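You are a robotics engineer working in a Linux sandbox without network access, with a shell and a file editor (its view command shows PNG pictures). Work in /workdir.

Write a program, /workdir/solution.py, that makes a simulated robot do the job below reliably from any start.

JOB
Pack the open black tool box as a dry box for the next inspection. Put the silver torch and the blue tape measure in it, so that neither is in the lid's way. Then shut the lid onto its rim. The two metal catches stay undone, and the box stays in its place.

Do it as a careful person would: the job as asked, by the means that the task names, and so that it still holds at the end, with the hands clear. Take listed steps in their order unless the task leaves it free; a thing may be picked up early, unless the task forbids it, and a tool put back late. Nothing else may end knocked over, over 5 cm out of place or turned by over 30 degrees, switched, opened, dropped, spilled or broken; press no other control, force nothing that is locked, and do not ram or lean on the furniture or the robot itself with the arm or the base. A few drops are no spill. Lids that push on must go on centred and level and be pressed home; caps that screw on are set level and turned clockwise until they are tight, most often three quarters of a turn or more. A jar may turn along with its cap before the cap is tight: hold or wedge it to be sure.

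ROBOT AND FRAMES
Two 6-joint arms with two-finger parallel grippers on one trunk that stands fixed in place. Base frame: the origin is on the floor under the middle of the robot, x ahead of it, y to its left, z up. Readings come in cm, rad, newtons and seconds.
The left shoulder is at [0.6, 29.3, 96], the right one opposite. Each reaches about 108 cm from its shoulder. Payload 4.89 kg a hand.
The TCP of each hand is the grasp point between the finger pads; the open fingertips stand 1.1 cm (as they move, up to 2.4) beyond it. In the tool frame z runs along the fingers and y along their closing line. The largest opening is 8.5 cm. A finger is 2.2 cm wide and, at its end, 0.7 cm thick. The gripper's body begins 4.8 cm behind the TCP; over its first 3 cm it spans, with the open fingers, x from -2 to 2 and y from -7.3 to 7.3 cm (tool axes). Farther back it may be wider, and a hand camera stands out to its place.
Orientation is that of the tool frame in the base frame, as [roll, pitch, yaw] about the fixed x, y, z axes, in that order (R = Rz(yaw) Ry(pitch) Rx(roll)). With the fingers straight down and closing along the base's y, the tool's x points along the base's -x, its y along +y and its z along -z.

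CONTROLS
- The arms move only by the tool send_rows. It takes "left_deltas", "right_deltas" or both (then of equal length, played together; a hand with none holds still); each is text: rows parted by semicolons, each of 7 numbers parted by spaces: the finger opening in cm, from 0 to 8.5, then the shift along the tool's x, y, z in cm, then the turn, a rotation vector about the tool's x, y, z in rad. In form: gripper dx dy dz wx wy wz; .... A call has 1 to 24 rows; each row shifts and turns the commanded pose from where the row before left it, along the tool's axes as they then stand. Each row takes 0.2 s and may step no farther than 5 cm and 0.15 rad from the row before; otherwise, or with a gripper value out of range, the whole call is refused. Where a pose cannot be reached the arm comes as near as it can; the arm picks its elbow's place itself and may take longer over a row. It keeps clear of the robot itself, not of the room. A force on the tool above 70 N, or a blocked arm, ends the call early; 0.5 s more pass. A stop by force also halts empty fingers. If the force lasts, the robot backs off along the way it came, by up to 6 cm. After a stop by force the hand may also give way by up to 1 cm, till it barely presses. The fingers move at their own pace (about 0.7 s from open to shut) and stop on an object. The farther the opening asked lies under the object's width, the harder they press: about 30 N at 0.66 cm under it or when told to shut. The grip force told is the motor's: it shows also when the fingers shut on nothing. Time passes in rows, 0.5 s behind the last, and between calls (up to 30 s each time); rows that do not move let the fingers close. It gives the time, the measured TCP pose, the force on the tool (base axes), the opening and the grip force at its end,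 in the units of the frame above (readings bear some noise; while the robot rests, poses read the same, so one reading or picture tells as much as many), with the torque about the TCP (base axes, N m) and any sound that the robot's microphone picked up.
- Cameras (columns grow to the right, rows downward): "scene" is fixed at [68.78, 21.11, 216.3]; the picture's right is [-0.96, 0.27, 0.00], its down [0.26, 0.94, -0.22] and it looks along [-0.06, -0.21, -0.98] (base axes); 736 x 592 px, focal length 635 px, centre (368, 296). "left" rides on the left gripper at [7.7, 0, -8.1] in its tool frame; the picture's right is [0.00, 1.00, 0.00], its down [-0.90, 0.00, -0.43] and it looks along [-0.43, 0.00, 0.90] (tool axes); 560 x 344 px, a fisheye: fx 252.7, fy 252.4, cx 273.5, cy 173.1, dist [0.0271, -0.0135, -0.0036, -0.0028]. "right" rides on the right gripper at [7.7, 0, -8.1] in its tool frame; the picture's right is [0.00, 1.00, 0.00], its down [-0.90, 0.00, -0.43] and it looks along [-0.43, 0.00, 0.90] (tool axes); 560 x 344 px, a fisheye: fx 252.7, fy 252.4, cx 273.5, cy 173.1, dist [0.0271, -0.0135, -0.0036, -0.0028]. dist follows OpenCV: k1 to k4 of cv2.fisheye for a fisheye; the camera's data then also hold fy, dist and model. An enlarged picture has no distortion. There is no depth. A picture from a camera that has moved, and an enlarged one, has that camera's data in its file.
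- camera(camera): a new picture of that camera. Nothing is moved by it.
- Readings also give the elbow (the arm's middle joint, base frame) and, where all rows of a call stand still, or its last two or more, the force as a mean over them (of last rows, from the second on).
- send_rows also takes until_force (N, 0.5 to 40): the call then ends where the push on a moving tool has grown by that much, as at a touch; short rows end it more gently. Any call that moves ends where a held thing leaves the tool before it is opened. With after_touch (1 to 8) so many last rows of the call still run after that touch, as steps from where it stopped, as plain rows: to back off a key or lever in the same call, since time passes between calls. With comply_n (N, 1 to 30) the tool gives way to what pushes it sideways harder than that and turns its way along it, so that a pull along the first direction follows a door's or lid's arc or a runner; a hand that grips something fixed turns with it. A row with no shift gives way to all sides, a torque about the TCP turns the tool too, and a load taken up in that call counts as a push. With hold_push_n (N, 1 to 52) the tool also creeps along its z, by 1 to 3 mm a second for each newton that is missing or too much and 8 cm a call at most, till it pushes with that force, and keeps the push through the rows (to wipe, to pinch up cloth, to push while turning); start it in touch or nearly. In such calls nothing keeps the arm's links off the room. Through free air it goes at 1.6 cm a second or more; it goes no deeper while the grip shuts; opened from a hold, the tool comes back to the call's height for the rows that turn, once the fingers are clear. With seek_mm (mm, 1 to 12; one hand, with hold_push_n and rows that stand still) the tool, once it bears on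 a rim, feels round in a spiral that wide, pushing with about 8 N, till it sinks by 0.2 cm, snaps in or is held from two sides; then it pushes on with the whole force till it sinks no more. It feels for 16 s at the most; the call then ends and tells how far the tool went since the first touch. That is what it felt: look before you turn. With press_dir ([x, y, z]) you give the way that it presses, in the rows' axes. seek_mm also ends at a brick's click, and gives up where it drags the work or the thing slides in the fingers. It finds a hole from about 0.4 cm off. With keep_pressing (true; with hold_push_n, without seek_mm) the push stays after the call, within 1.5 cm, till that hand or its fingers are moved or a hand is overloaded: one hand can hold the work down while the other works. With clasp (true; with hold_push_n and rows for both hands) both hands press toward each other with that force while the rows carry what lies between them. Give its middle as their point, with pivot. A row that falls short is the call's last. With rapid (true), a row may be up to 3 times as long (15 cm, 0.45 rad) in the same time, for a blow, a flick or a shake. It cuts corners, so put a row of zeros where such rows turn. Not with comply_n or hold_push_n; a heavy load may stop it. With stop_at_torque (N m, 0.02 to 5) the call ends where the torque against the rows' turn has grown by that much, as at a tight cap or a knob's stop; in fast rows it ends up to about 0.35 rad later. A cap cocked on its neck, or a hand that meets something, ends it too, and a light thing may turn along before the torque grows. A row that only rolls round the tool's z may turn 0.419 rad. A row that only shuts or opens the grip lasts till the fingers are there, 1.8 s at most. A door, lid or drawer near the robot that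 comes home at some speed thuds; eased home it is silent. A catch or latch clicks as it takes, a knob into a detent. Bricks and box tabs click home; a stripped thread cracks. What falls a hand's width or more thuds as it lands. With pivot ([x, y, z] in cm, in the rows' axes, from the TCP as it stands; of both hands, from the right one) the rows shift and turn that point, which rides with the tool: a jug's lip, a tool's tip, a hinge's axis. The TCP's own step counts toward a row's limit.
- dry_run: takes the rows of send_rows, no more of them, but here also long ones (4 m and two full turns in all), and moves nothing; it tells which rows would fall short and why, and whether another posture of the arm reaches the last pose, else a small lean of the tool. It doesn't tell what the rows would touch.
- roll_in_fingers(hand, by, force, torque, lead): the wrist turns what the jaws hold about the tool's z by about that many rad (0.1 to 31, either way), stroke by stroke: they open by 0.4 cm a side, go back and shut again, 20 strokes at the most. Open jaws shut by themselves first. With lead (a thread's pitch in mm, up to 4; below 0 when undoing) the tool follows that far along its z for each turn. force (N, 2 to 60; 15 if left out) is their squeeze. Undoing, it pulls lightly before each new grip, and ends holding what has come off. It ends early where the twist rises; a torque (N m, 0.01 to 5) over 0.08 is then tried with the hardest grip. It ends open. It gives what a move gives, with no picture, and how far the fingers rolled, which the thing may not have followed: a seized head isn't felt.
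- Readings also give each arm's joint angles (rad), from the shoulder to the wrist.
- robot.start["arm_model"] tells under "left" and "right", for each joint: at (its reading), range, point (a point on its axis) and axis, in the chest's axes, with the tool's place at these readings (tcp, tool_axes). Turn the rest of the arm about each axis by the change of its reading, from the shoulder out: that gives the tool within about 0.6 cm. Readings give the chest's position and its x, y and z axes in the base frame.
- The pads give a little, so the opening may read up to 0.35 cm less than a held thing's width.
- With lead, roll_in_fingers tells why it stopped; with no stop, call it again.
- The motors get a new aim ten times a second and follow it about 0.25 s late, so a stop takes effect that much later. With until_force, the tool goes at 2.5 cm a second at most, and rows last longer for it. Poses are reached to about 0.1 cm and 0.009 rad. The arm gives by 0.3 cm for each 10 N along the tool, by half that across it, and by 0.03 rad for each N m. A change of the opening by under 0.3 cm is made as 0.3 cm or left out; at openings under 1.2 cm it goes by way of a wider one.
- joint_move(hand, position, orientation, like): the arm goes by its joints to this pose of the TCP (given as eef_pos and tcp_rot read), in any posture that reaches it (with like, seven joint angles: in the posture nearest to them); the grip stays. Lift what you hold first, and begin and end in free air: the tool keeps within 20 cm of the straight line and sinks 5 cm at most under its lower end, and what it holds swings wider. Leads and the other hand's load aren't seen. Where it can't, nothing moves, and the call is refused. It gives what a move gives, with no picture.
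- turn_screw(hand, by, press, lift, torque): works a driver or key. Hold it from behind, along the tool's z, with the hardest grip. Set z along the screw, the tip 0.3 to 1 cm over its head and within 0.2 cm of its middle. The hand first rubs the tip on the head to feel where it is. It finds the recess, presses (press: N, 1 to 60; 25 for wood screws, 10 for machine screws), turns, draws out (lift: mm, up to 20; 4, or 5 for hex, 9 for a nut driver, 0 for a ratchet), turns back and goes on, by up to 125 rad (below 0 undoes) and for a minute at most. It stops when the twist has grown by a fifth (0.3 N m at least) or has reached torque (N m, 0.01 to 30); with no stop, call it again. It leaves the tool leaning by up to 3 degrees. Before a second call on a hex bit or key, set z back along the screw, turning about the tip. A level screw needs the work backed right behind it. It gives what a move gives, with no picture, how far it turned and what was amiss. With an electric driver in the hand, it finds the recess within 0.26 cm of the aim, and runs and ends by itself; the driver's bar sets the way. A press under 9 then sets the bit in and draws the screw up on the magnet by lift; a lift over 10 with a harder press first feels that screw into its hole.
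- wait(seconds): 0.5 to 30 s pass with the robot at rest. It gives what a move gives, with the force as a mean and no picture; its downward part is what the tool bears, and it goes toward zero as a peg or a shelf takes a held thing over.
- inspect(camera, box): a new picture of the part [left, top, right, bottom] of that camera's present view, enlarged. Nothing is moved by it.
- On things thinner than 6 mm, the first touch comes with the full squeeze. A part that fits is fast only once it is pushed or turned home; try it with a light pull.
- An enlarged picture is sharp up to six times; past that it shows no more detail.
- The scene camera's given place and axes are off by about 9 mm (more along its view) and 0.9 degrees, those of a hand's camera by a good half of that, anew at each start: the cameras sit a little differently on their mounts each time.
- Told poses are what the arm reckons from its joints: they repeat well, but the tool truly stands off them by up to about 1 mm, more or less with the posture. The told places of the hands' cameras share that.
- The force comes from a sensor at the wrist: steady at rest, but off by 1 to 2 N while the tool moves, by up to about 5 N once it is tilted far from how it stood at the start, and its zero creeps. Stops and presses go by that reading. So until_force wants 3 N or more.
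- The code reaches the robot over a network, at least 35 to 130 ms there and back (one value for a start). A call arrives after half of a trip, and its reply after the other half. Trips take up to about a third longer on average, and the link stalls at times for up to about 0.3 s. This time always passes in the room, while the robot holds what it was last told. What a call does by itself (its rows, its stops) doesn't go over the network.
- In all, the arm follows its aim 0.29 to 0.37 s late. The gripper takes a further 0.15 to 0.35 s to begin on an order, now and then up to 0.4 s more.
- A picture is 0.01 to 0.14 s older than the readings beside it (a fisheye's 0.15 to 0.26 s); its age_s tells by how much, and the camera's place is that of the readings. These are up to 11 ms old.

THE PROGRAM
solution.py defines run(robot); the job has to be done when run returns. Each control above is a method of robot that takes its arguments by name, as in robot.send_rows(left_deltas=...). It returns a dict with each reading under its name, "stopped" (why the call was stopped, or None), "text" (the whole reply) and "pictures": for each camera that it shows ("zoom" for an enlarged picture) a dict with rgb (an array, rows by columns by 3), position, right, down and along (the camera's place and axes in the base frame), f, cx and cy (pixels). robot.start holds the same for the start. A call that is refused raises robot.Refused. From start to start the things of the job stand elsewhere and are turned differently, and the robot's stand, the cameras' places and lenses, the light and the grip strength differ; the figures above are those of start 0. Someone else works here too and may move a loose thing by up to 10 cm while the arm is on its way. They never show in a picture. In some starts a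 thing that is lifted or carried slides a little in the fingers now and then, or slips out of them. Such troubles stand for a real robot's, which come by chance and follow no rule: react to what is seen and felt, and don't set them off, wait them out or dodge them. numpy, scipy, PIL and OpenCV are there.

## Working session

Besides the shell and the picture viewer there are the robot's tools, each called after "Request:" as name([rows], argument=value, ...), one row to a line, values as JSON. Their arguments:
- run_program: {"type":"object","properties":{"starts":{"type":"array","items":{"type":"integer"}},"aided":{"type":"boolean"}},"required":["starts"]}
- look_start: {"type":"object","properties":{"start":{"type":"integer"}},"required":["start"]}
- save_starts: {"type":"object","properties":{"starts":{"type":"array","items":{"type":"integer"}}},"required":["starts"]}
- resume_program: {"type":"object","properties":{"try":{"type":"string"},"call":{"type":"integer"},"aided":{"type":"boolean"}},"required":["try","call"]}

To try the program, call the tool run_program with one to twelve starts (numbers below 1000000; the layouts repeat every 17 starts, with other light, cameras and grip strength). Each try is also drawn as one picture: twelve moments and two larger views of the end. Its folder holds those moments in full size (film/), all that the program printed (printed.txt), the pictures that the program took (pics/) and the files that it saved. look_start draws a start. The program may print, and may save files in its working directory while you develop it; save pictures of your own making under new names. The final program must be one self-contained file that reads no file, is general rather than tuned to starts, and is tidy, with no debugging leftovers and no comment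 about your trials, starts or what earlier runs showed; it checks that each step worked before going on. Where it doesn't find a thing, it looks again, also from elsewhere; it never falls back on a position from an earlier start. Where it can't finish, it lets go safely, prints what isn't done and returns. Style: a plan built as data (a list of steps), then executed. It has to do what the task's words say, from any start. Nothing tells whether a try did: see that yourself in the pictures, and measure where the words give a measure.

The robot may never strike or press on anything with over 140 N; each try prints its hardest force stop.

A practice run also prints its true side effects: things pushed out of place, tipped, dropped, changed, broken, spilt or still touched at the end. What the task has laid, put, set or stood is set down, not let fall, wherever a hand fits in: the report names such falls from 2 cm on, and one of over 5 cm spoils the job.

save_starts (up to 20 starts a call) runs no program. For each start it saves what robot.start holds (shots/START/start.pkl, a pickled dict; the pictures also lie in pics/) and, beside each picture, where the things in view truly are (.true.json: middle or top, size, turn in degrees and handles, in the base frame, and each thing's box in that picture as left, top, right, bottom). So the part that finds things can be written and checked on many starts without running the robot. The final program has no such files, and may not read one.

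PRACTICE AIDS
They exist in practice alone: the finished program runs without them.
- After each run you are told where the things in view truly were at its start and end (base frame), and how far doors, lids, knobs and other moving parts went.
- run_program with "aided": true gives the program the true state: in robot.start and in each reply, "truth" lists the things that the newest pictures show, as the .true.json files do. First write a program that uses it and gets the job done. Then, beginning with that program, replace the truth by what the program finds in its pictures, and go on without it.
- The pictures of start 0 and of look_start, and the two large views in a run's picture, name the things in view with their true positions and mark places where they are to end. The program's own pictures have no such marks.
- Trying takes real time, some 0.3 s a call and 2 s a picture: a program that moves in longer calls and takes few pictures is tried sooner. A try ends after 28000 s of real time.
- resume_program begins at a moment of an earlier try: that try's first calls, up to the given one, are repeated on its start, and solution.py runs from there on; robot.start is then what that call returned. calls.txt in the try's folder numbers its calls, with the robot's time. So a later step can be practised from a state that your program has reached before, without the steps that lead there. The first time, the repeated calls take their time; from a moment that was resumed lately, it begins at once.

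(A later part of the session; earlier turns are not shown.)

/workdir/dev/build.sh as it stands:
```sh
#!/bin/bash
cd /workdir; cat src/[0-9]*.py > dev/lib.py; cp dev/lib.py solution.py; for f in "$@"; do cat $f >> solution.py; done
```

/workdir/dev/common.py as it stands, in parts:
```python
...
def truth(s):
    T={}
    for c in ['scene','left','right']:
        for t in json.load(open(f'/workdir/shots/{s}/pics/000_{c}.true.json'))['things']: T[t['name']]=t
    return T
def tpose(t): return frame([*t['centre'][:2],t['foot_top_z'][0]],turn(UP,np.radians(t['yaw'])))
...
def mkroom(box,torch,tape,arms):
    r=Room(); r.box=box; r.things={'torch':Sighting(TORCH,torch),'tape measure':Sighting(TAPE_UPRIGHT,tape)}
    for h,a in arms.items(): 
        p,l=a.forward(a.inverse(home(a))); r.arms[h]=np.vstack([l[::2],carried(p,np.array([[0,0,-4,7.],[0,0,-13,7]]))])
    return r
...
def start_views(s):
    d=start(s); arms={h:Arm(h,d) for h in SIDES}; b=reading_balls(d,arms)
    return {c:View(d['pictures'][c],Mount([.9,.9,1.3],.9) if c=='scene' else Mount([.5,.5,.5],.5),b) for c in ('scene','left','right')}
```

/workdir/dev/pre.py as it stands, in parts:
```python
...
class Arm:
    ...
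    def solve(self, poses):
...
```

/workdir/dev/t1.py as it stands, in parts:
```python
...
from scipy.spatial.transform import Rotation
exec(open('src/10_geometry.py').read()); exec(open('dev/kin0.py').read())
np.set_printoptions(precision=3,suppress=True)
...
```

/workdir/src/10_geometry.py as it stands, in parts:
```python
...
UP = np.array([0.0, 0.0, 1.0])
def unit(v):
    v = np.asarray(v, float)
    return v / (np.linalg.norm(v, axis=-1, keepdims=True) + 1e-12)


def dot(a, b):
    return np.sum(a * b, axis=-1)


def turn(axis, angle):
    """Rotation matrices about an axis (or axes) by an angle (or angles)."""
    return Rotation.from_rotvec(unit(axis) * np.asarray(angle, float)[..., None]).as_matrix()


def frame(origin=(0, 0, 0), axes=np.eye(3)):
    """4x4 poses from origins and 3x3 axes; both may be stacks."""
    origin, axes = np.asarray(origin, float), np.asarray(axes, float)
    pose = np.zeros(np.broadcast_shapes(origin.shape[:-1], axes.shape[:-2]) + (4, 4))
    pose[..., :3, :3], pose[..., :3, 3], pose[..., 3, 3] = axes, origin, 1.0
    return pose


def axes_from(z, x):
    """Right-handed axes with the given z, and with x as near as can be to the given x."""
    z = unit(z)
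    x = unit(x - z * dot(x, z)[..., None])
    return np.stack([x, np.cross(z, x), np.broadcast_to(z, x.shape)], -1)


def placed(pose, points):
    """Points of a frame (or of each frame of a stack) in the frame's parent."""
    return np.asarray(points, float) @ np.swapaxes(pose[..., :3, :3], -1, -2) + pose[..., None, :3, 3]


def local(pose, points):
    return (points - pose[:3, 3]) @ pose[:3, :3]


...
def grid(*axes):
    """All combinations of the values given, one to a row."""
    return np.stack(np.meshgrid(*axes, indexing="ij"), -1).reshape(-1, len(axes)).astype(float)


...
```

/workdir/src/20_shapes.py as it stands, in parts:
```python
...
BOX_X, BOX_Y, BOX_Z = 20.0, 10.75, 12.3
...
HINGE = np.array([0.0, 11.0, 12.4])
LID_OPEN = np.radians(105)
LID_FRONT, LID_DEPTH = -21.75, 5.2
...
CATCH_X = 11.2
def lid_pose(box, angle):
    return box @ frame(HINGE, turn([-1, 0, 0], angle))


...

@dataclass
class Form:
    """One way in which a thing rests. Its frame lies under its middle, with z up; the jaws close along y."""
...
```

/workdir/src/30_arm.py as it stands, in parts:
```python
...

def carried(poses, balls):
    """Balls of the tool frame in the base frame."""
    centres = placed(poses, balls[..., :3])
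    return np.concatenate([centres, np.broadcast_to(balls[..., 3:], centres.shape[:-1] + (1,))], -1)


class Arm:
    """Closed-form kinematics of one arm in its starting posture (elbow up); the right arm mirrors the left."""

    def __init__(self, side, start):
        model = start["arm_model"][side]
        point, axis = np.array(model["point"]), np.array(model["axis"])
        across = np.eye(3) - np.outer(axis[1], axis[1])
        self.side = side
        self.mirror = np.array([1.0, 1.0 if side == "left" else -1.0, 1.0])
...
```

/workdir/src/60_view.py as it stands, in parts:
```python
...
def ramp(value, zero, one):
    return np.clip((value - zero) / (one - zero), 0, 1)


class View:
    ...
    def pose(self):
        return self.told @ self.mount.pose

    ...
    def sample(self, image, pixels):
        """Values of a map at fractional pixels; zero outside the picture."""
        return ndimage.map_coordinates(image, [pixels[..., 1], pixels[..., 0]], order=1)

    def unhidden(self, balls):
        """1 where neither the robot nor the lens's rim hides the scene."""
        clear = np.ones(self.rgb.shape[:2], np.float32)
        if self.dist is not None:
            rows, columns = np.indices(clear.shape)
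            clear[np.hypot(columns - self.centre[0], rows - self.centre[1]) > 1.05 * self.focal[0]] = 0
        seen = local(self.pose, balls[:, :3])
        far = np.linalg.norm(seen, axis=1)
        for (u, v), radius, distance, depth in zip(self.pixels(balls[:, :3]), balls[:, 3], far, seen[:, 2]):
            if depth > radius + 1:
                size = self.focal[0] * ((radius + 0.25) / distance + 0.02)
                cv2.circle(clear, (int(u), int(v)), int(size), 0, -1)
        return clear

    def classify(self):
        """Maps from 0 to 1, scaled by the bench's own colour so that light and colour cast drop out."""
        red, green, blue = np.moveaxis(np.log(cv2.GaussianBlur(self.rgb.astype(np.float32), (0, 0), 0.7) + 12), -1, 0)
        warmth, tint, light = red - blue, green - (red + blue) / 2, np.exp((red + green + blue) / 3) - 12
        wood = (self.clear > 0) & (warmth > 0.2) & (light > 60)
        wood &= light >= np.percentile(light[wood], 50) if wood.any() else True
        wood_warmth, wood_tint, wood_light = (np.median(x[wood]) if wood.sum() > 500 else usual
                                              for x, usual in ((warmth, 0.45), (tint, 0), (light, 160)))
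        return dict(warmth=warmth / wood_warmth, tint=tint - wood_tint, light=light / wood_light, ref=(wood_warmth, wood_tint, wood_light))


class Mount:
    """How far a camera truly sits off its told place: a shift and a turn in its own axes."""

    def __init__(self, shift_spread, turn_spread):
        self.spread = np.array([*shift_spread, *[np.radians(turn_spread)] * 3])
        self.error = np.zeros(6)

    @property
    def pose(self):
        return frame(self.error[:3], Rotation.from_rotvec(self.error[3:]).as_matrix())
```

View /workdir/view/a.png

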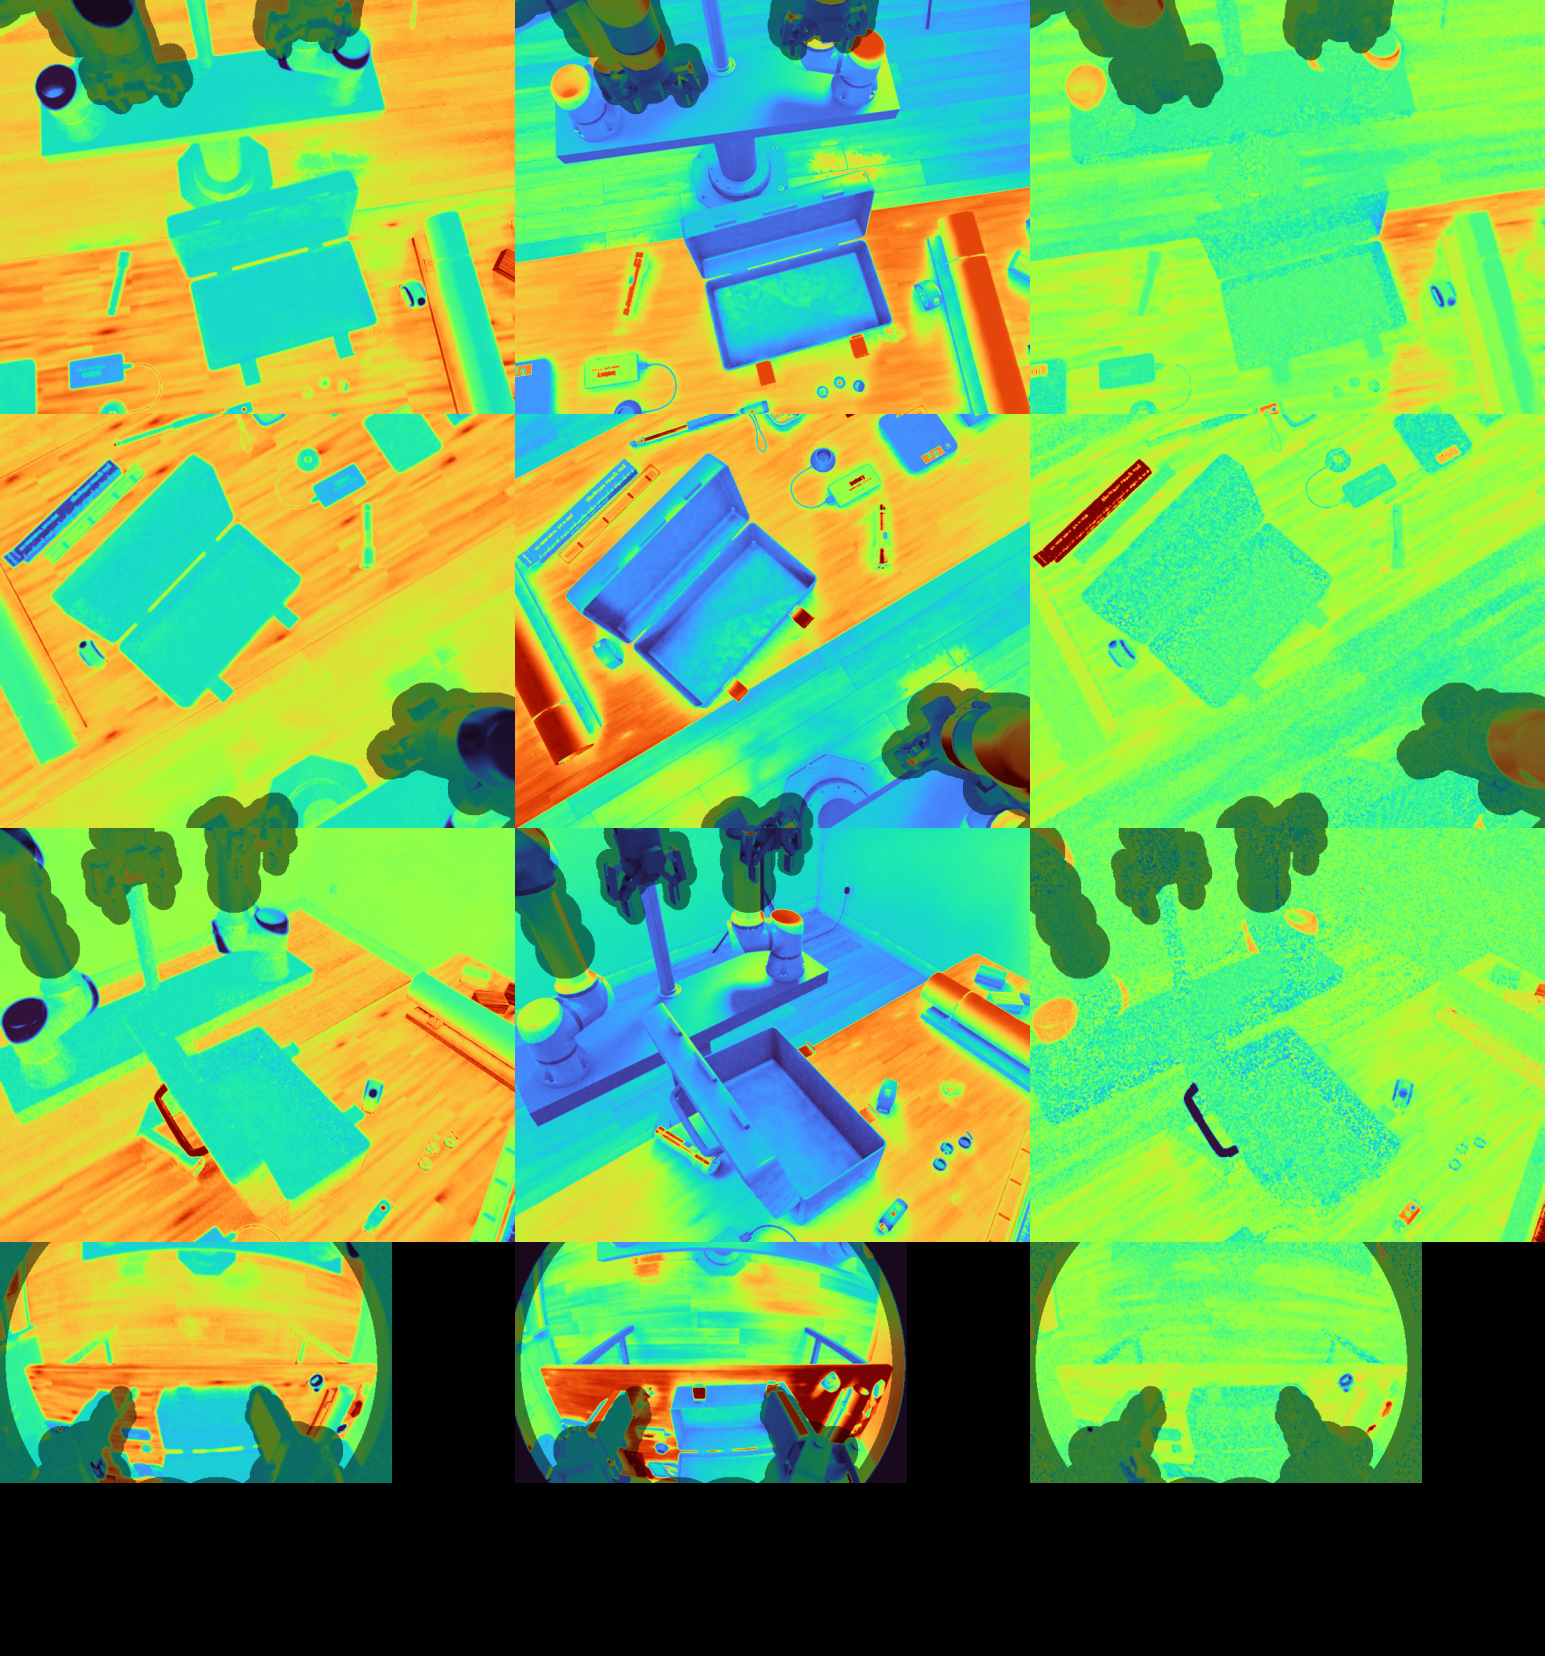

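```bash
cd /workdir; python3 - <<'EOF'
p='src/60_view.py'; s=open(p).read()
a=s.index("    def classify(self):"); b=s.index("class Mount:")
s=s[:a]+'''    def classify(self):
        """Maps from 0 to 1, scaled by the bench's own colour so that the light drops out."""
        smooth = cv2.GaussianBlur(self.rgb.astype(np.float32), (0, 0), 0.7)
        red, green, blue = np.moveaxis(np.log(smooth + 12), -1, 0)
        warmth, tint, light = red - blue, green - (red + blue) / 2, np.exp((red + green + blue) / 3) - 12
        wood = (self.clear > 0) & (warmth > 0.24) & (light > 70)
        wood_warmth, wood_light = 0.38, 150.0
        if wood.sum() > 2000:
            wood &= light >= np.percentile(light[wood], 60)
            wood_warmth, wood_light = np.median(warmth[wood]), np.median(light[wood])
        warmth, light = warmth / wood_warmth, light / wood_light
        grey = ramp(warmth, 0.8, 0.45)
        neutral = grey * ramp(warmth, -0.7, -0.35) * ramp(tint, 0.12, 0.07)
        return {"grey": grey, "red": smooth[..., 0], "light": light,
                "black": neutral * ramp(light, 0.8, 0.55),
                "silver": neutral * ramp(light, 0.35, 0.65),
                "blue": ramp(warmth, -0.35, -0.85) * ramp(tint, 0.02, -0.02)}

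    def without(self, parts):
        """The map of unhidden pixels, less those that these convex parts cover."""
        clear = self.clear.copy()
        for part in parts:
            pixels = self.pixels(np.vstack([part, outline(part, self.pose[:3, 3])]))
            cv2.fillConvexPoly(clear, cv2.convexHull(np.round(pixels).astype(np.int32)), 0)
        return clear


def across_sight(points, eye, towards):
    """Points projected from the eye onto a plane that faces it."""
    seen = (points - eye) @ axes_from(towards - eye, np.array([0.8, 0.6, 0.01]))
    return (seen[:, :2] / np.maximum(seen[:, 2:], 1e-3)).astype(np.float32)


def outline(part, eye, step=1.0):
    """Points all round the outline of a convex part, as the eye sees it."""
    corners = part[cv2.convexHull(across_sight(part, eye, part.mean(0)), returnPoints=False)[:, 0]]
    corners = np.vstack([corners, corners[:1]])
    along = np.concatenate([[0], np.cumsum(np.linalg.norm(np.diff(corners, axis=0), axis=1))])
    return np.column_stack([np.interp(np.arange(0, along[-1], step), along, column) for column in corners.T])


'''+s[b:]
s=s.replace("size = self.focal[0] * ((radius + 0.25) / distance + 0.02)","size = self.focal[0] * ((radius + 0.7) / distance + 0.012)")
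open(p,'w').write(s)

p='src/20_shapes.py'; s=open(p).read()
a=s.index("@dataclass\nclass Form")
s=s[:a]+'''def rounded_slab(half_x, half_y, radius, z, middle_y=0.0):
    """Corners of a level rectangle with rounded corners."""
    angle = np.linspace(0, np.pi / 2, 5)
    quarter = np.column_stack([half_x + radius * (np.cos(angle) - 1), half_y + radius * (np.sin(angle) - 1), 0 * angle])
    return np.vstack([quarter * [sx, sy, 0] for sx in (-1, 1) for sy in (-1, 1)]) + [0, middle_y, z]


def box_parts(box, angle, margin=0.0):
    """The box and its lid as two convex parts."""
    x, y, corner, bevel = BOX_X + margin, BOX_Y + margin, 1.2, 0.5
    body = [rounded_slab(x, y, corner, z) for z in (0, BOX_Z + margin)]
    lid = [rounded_slab(x - inset, y - inset, corner - inset, z, -HINGE[1])
           for inset, z in ((0, -margin), (0, LID_DEPTH - bevel + margin), (bevel, LID_DEPTH + margin))]
    return [placed(box, np.vstack(body)), placed(lid_pose(box, angle), np.vstack(lid))]


def box_fittings(box, angle):
    """Roomy convex parts round the catches and the carry handle."""
    catches = [placed(box, grid([x - 3, x + 3], [-16.3, -BOX_Y], [6.8, 10.6])) for x in (-CATCH_X, CATCH_X)]
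    return catches + [placed(lid_pose(box, angle), grid([-8, 8], [-12.3, -9.7], [LID_DEPTH, 9.3]))]


@dataclass
class Form:
    """One way in which a thing rests. Its frame lies under its middle, with z up; the jaws close along y."""

    balls: np.ndarray      # x, y, z and radius of the balls that fill it
    parts: list            # convex parts as (corners, whether the part has the thing's colour)
    colour: str
    holds: list            # points to put between the pads
    width: float           # across the jaws
    pitches: tuple         # leans of the hand about the jaws' closing line, in degrees
    rolls: tuple           # leans of the hand about the thing's x, in degrees
    round: bool = False    # it keeps its pose when it is gripped with a roll


def ring(centre, radius, first, second):
    angle = np.linspace(0, 2 * np.pi, 16, endpoint=False)[:, None]
    return centre + radius * (np.cos(angle) * first + np.sin(angle) * second)


def torch_form():
    """The torch, lying with its head at +x. Its flanks mirror the bench, so only its core looks silver."""
    def axis(x):
        return np.array([x, 0, 1.93 + 0.055 * x])

    def radius(x):
        return np.interp(x, [2.6, 4.6], [1.5, 2.2])

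    def core(*stations):
        return np.vstack([ring(axis(x) + 0.15 * radius(x) * UP, 0.7 * radius(x), [0, 1, 0], UP) for x in stations]), True

    balls = np.array([[*axis(x), radius(x) + 0.15] for x in (-7, -5, -3, -1, 1, 3, 5, 6.8)])
    return Form(balls, [core(-8.2, 2.6), core(2.6, 4.6, 8.2)], "silver", [axis(-2.0), axis(-4.0)], 3.0,
                (0, 15, -15, 30, -30, 45, -45, 55, -55), (0, 10, -10, 20, -20, 30, -30), round=True)


def tape_forms():
    """The tape measure standing on its sole, and lying on either cheek."""
    hub, x, y = np.array([-0.25, 0, 3.35]), np.array([1.0, 0, 0]), np.array([0, 1.0, 0])
    case = np.vstack([ring(hub + side * y, 3.3, x, UP) for side in (-1.5, 1.5)] + [grid([0, 3.55], [-1.5, 1.5], [0, 2.5])])
    parts = [(case, False), (ring(hub + 3.45 * unit(0.85 * x + UP), 0.9, y, unit(x - 0.85 * UP)), True)]
    parts += [(np.vstack([ring(hub + side * k * y, 2.7, x, UP) for k in (1.55, 1.9)]), True) for side in (-1, 1)]
    balls = np.column_stack([grid([-1.7, 1.7], [0], [2.0, 4.8]), np.full(4, 2.15)])
    forms = [Form(balls, parts, "blue", [hub + 0.25 * UP], 3.9, (0, 15, -15, 30, -30, 45, -45, 60, -60), (0, 8, -8, 16, -16))]
    for side in (-1, 1):
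        lying = frame([0, side * hub[2], 2.0], turn(x, side * np.pi / 2))
        forms.append(Form(carried(lying, balls), [(placed(lying, corners), blue) for corners, blue in parts], "blue",
                          [np.array([0, 0, 2.0])], 6.7, (0, 15, -15, 30, -30, 45, -45), (0,)))
    return forms


FORMS = {"torch": [torch_form()], "tape measure": tape_forms()}


@dataclass
class Sighting:
    form: Form
    pose: np.ndarray
    score: float = 0.0

    def balls(self):
        return carried(self.pose, self.form.balls)


'''
open(p,'w').write(s)
p='src/30_arm.py'; s=open(p).read()
a=s.index("def carried("); b=s.index("class Arm:")
s=s[:a]+s[b:]; open(p,'w').write(s)
p='src/10_geometry.py'; s=open(p).read()
s=s.replace("def local(pose",'''def carried(pose, balls):
    """The same for balls, given as x, y, z and radius."""
    centres = placed(pose, balls[..., :3])
    return np.concatenate([centres, np.broadcast_to(balls[..., 3:], centres.shape[:-1] + (1,))], -1)


def local(pose''')
s=s.replace("def axes_from(",'''def standing(x, y, z, yaw):
    """The pose of something that stands level."""
    return frame(np.stack(np.broadcast_arrays(x, y, z), -1), turn(UP, yaw))


def yaw_of(pose):
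    return np.arctan2(pose[1, 0], pose[0, 0])


def axes_from(''')
open(p,'w').write(s)
EOF
cat > src/65_findbox.py <<'EOF'
# ---------------------------------------------------------------- finding the box

BENCH_GUESS = 93.0     # a bench of working height; the outline fit measures it


def box_guesses(views, count=6):
    """Rough poses at which black fills the open box's shape, with silver where its catches would be."""
    shell = np.vstack([grid([-18.5, -6, 6, 18.5], [-9.3, 0, 8], [1.5, 11.5]),
                       placed(lid_pose(np.eye(4), LID_OPEN), grid([-18.5, -6, 6, 18.5], [-20.5, -11, -3], [0.5, 4.2]))])
    catches = grid([-CATCH_X, CATCH_X], [-13.5], [9])
    spots = grid(np.arange(45, 96, 2.0), np.arange(-40, 41, 2.0), np.radians(np.arange(0, 360, 8)))
    poses = standing(spots[:, 0], spots[:, 1], BENCH_GUESS, spots[:, 2])
    score = np.zeros(len(poses))
    for view in views:
        blur = 0.9 * view.focal[0] / np.linalg.norm(view.pose[:3, 3] - [70, 0, 105])
        for colour, points, weight in (("black", shell, 1.0), ("silver", catches, 0.25)):
            evidence = cv2.GaussianBlur((view.maps[colour] - 0.6) * view.clear, (0, 0), blur)
            alive = score >= np.percentile(score, 80)
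            score[alive] += weight * (view.sample(evidence, view.pixels(placed(poses[alive], points))).mean(-1) + 1)
    guesses = []
    for _ in range(count):
        best = np.argmax(score)
        guesses.append(poses[best])
        score[(np.linalg.norm(spots[:, :2] - spots[best, :2], axis=1) < 7) & (np.cos(spots[:, 2] - spots[best, 2]) > 0.93)] = -9
    return guesses


def match_outline(view, box, angle, reach):
    """Edges of the picture within `reach` cm of the box's outline.

    Gives outline points in the box's frame, the edge pixel and the outward normal for each,
    and the number of outline points that were in view.
    """
    eye, parts, found, in_view = view.pose[:3, 3], box_parts(box, angle), [], 0
    fittings = box_fittings(box, angle)
    for part, other in zip(parts, parts[::-1]):
        points = outline(part, eye)
        pixels = view.pixels(points)
        normal = unit(np.roll(pixels, -1, 0) - np.roll(pixels, 1, 0)) @ [[0, -1], [1, 0]]
        normal *= np.sign(dot(normal, pixels - view.pixels(part.mean(0))).sum())
        span = np.maximum(reach * view.focal[0] / np.linalg.norm(points - eye, axis=1), 2.5)
        free = cv2.erode(view.without([other] + fittings), np.ones((5, 5)), borderValue=0)
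        keep = view.sample(free, pixels) > 0.99
        in_view += keep.sum()
        points, pixels, normal, span = points[keep], pixels[keep], normal[keep], span[keep]
        steps = np.arange(-np.ceil(span.max(initial=3)) - 1, np.ceil(span.max(initial=3)) + 1.1, 0.5)
        line = pixels[:, None] + steps[:, None] * normal[:, None]
        inner, outer = (view.sample(view.maps["red"], line + side * normal[:, None]) for side in (-0.8, 0.8))
        believable = (view.sample(view.maps["black"], line - 2.5 * normal[:, None]) * view.sample(view.clear, line)
                      * (1 - 0.8 * view.sample(view.maps["black"], line + 2.5 * normal[:, None])))
        rise = np.maximum(outer - inner, 0)
        merit = rise * believable * np.exp(-0.5 * (steps / span[:, None]) ** 2) * (np.abs(steps) <= span[:, None])
        peak = merit.argmax(1)
        weight = np.maximum(rise - 0.5 * rise[np.arange(len(peak)), peak][:, None], 0) * (np.abs(steps - steps[peak, None]) < 1.6)
        offset = (weight * steps).sum(1) / (weight.sum(1) + 1e-9)
        found.append(np.hstack([local(box, points), pixels + offset[:, None] * normal, normal])[merit.max(1) > 7])
    found = np.vstack(found)
    return found[:, :3], found[:, 3:5], found[:, 5:], in_view


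def fit_box(views, box, angle, reaches, mounts=()):
    """Fit the box's pose, and with it the given camera mounts, to its outline; also gives the share of it that fits."""
    state = np.concatenate([box[:3, 3], [yaw_of(box)]] + [mount.error for mount in mounts])
    prior = np.concatenate([state[:2], [BENCH_GUESS if mounts else state[2]], state[3:4], np.zeros(6 * len(mounts))])
    spread = np.concatenate([[20, 20, 1.5 if mounts else 0.01, 1]] + [mount.spread for mount in mounts])

    def misses(trial):
        for number, mount in enumerate(mounts):
            mount.error = trial[4 + 6 * number:10 + 6 * number]
        return np.concatenate([dot(view.pixels(placed(standing(*trial[:4]), points)) - pixels, normals)
                               for view, (points, pixels, normals, _) in zip(views, matches)])

    for reach in reaches:
        matches = [match_outline(view, standing(*state[:4]), angle, reach) for view in views]
        for _ in range(3):
            miss = misses(state)
            slopes = np.column_stack([(misses(state + 1e-4 * step) - miss) / 1e-4 for step in np.eye(len(state))])
            weight = 0.15 / (1 + (miss / (0.4 + 1.5 * reach)) ** 2) ** 2
            normal = slopes.T @ (weight[:, None] * slopes) + np.diag(spread ** -2.0)
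            state = state - np.linalg.solve(normal, slopes.T @ (weight * miss) + (state - prior) / spread ** 2)
        miss = misses(state)
    return standing(*state[:4]), np.sum(np.abs(miss) < 1.2) / max(sum(match[3] for match in matches), 40)


def find_box(views, mounts):
    """The open box's pose from scratch, and the share of its outline that fits."""
    results = []
    for guess in box_guesses(views):
        for mount in mounts:
            mount.error = np.zeros(6)
        box, support = fit_box(views, guess, LID_OPEN, (4, 3, 2, 1, 0.5), mounts)
        results.append((support, box, [mount.error for mount in mounts]))
    support, box, errors = max(results, key=lambda result: result[0])
    for mount, error in zip(mounts, errors):
        mount.error = error
    return box, support


EOF
dev/build.sh; cd dev; sed -i 's/Sighting(TORCH,/Sighting(FORMS["torch"][0],/; s/Sighting(TAPE_UPRIGHT,/Sighting(FORMS["tape measure"][0],/' common.py
cat > t6.py <<'EOF'
from common import *
for s in range(34):
    V=start_views(s); T=truth(s); B=tpose(T['tool box']); t=time.time(); vs=list(V.values())
    G=box_guesses(vs); t1=time.time()
    def err(b): return np.array([*(b[:3,3]-B[:3,3]),np.degrees((yaw_of(b)-yaw_of(B)+np.pi)%(2*np.pi)-np.pi)])
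    o=[]
    for g in G:
        for v in vs: v.mount.error=np.zeros(6)
        b,sup=fit_box(vs,g,LID_OPEN,(4,3,2,1,0.5),[v.mount for v in vs]); o.append((sup,b))
    k=max(range(len(o)),key=lambda i:o[i][0])
    print(s,k,err(G[0]),err(o[k][1]),np.array([x[0] for x in o]),'%.1f %.1f'%(t1-t,time.time()-t1),flush=True)
EOF
python3 t6.py
```

```text
0 0 [ 2.4 -1.   0.  -0. ] [ 1.15 -0.49 -0.34 -0.19] [0.86 0.07 0.09 0.07 0.27 0.08] 0.5 0.7
1 0 [-0.5  0.1  0.  -2. ] [ 0.85  0.41 -1.39  0.69] [0.74 0.07 0.11 0.06 0.1  0.12] 0.3 0.7
2 0 [ 1.1  0.2  0.  -1. ] [ 1.2  -0.13 -0.68 -0.12] [0.76 0.14 0.4  0.19 0.17 0.08] 0.4 0.7
3 0 [1.4 0.  0.  2. ] [ 0.8   0.28  0.21 -0.36] [0.85 0.07 0.36 0.26 0.12 0.08] 0.3 0.7
4 0 [-0.8 -1.4  0.  -2. ] [ 0.85 -0.44 -1.46 -0.35] [0.84 0.04 0.29 0.06 0.19 0.14] 0.4 0.7
5 0 [-1.   0.7  0.   1. ] [ 0.05  0.63 -0.69  0.81] [0.86 0.05 0.1  0.06 0.1  0.65] 0.3 0.7
6 0 [ 1.6 -0.9  0.   1. ] [ 0.92 -0.07 -0.61  0.02] [0.8  0.11 0.11 0.23 0.1  0.05] 0.4 0.7
7 0 [ 0.  -0.3  0.   0. ] [ 0.3  -0.09 -0.69  0.88] [0.76 0.18 0.11 0.04 0.15 0.09] 0.3 0.7
8 0 [0.4 0.8 0.  1. ] [ 0.26 -0.08 -1.7   0.45] [0.74 0.04 0.15 0.09 0.23 0.17] 0.4 0.7
9 0 [-1.4 -0.4  0.  -1. ] [ 0.32 -0.39 -1.24 -0.4 ] [0.64 0.05 0.06 0.12 0.05 0.1 ] 0.3 0.7
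10 0 [-0.2 -0.3  0.   1. ] [-0.01 -0.49 -0.29  0.01] [0.71 0.31 0.49 0.3  0.05 0.1 ] 0.3 0.7
11 0 [ 2.1 -1.   0.   1. ] [ 0.87 -0.03 -0.13  0.63] [0.77 0.08 0.04 0.19 0.06 0.03] 0.4 0.7
12 0 [ 1.3  0.7  0.  -2. ] [ 1.39 -0.23 -0.41 -0.47] [0.86 0.12 0.15 0.39 0.05 0.14] 0.3 0.7
13 0 [ 1.3 -0.7  0.  -0. ] [ 0.94 -0.04 -0.08 -0.01] [0.82 0.06 0.44 0.51 0.09 0.11] 0.3 0.7
14 0 [2.7 0.8 0.  3. ] [ 1.13  0.43  0.44 -0.51] [0.78 0.07 0.06 0.1  0.34 0.03] 0.3 0.7
15 0 [ 1.7  0.1  0.  -2. ] [ 0.75  0.01 -0.02  0.51] [0.88 0.08 0.2  0.13 0.48 0.07] 0.3 0.7
16 0 [-0.8  1.1  0.  -1. ] [ 0.47  0.47 -1.19  0.07] [0.72 0.09 0.05 0.37 0.08 0.19] 0.3 0.8
17 0 [ 0.4  1.   0.  -0. ] [ 1.55 -0.3  -0.65  0.08] [0.88 0.32 0.13 0.09 0.08 0.06] 0.4 0.7
18 0 [ 1.5  0.1  0.  -2. ] [ 0.08  0.54 -0.61 -0.11] [0.74 0.4  0.1  0.12 0.05 0.11] 0.4 0.7
19 0 [ 1.1  0.2  0.  -1. ] [ 1.24  0.12 -0.56 -0.28] [0.78 0.1  0.2  0.08 0.05 0.02] 0.3 0.7
20 0 [1.4 0.  0.  2. ] [ 0.84  0.08 -0.32 -0.24] [0.83 0.2  0.07 0.12 0.08 0.07] 0.4 0.7
21 0 [-0.8 -1.3  0.  -2. ] [ 0.31 -0.61 -1.09 -0.92] [0.82 0.04 0.08 0.08 0.1  0.08] 0.3 0.7
22 0 [-1.   0.7  0.   1. ] [ 0.43 -0.02 -0.55  0.7 ] [0.77 0.1  0.1  0.59 0.17 0.03] 0.4 0.7
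23 0 [1.6 1.1 0.  1. ] [ 1.47  0.17 -0.33  0.16] [0.83 0.07 0.17 0.1  0.13 0.12] 0.3 0.7
24 0 [-2.  -0.3  0.   0. ] [ 0.09  0.17 -0.87  1.04] [0.8  0.2  0.38 0.08 0.46 0.09] 0.4 0.7
25 0 [ 0.4  0.8  0.  -0. ] [ 0.8   1.01 -1.01 -0.19] [0.83 0.03 0.3  0.22 0.05 0.06] 0.3 0.7
26 0 [-1.4 -0.4  0.  -1. ] [ 0.02 -0.54 -0.9  -0.46] [0.58 0.04 0.09 0.1  0.06 0.09] 0.4 0.7
27 0 [-0.2 -0.3  0.   1. ] [-0.14  0.07 -0.67  0.33] [0.74 0.3  0.1  0.36 0.06 0.05] 0.3 0.7
28 0 [ 0.1 -1.   0.   1. ] [ 1.45 -0.13 -0.67  0.45] [0.67 0.2  0.07 0.05 0.09 0.07] 0.4 0.7
29 0 [ 1.3 -1.3  0.  -2. ] [ 0.69 -0.11 -0.85 -0.5 ] [0.94 0.18 0.05 0.11 0.43 0.06] 0.3 0.7
30 0 [ 1.3 -0.7  0.  -0. ] [ 1.32 -0.56 -0.45 -0.42] [0.8  0.05 0.15 0.42 0.08 0.09] 0.4 0.7
31 0 [0.7 0.8 0.  3. ] [1.32 0.69 0.26 0.15] [0.86 0.08 0.38 0.38 0.13 0.09] 0.3 0.7
32 0 [ 1.7  0.1  0.  -2. ] [ 1.68  0.18 -1.36  0.88] [0.88 0.06 0.07 0.09 0.14 0.07] 0.4 0.6
33 0 [-0.8  1.1  0.  -1. ] [ 0.09  0.53 -1.43 -0.01] [0.81 0.09 0.2  0.15 0.14 0.05] 0.3 0.7
```

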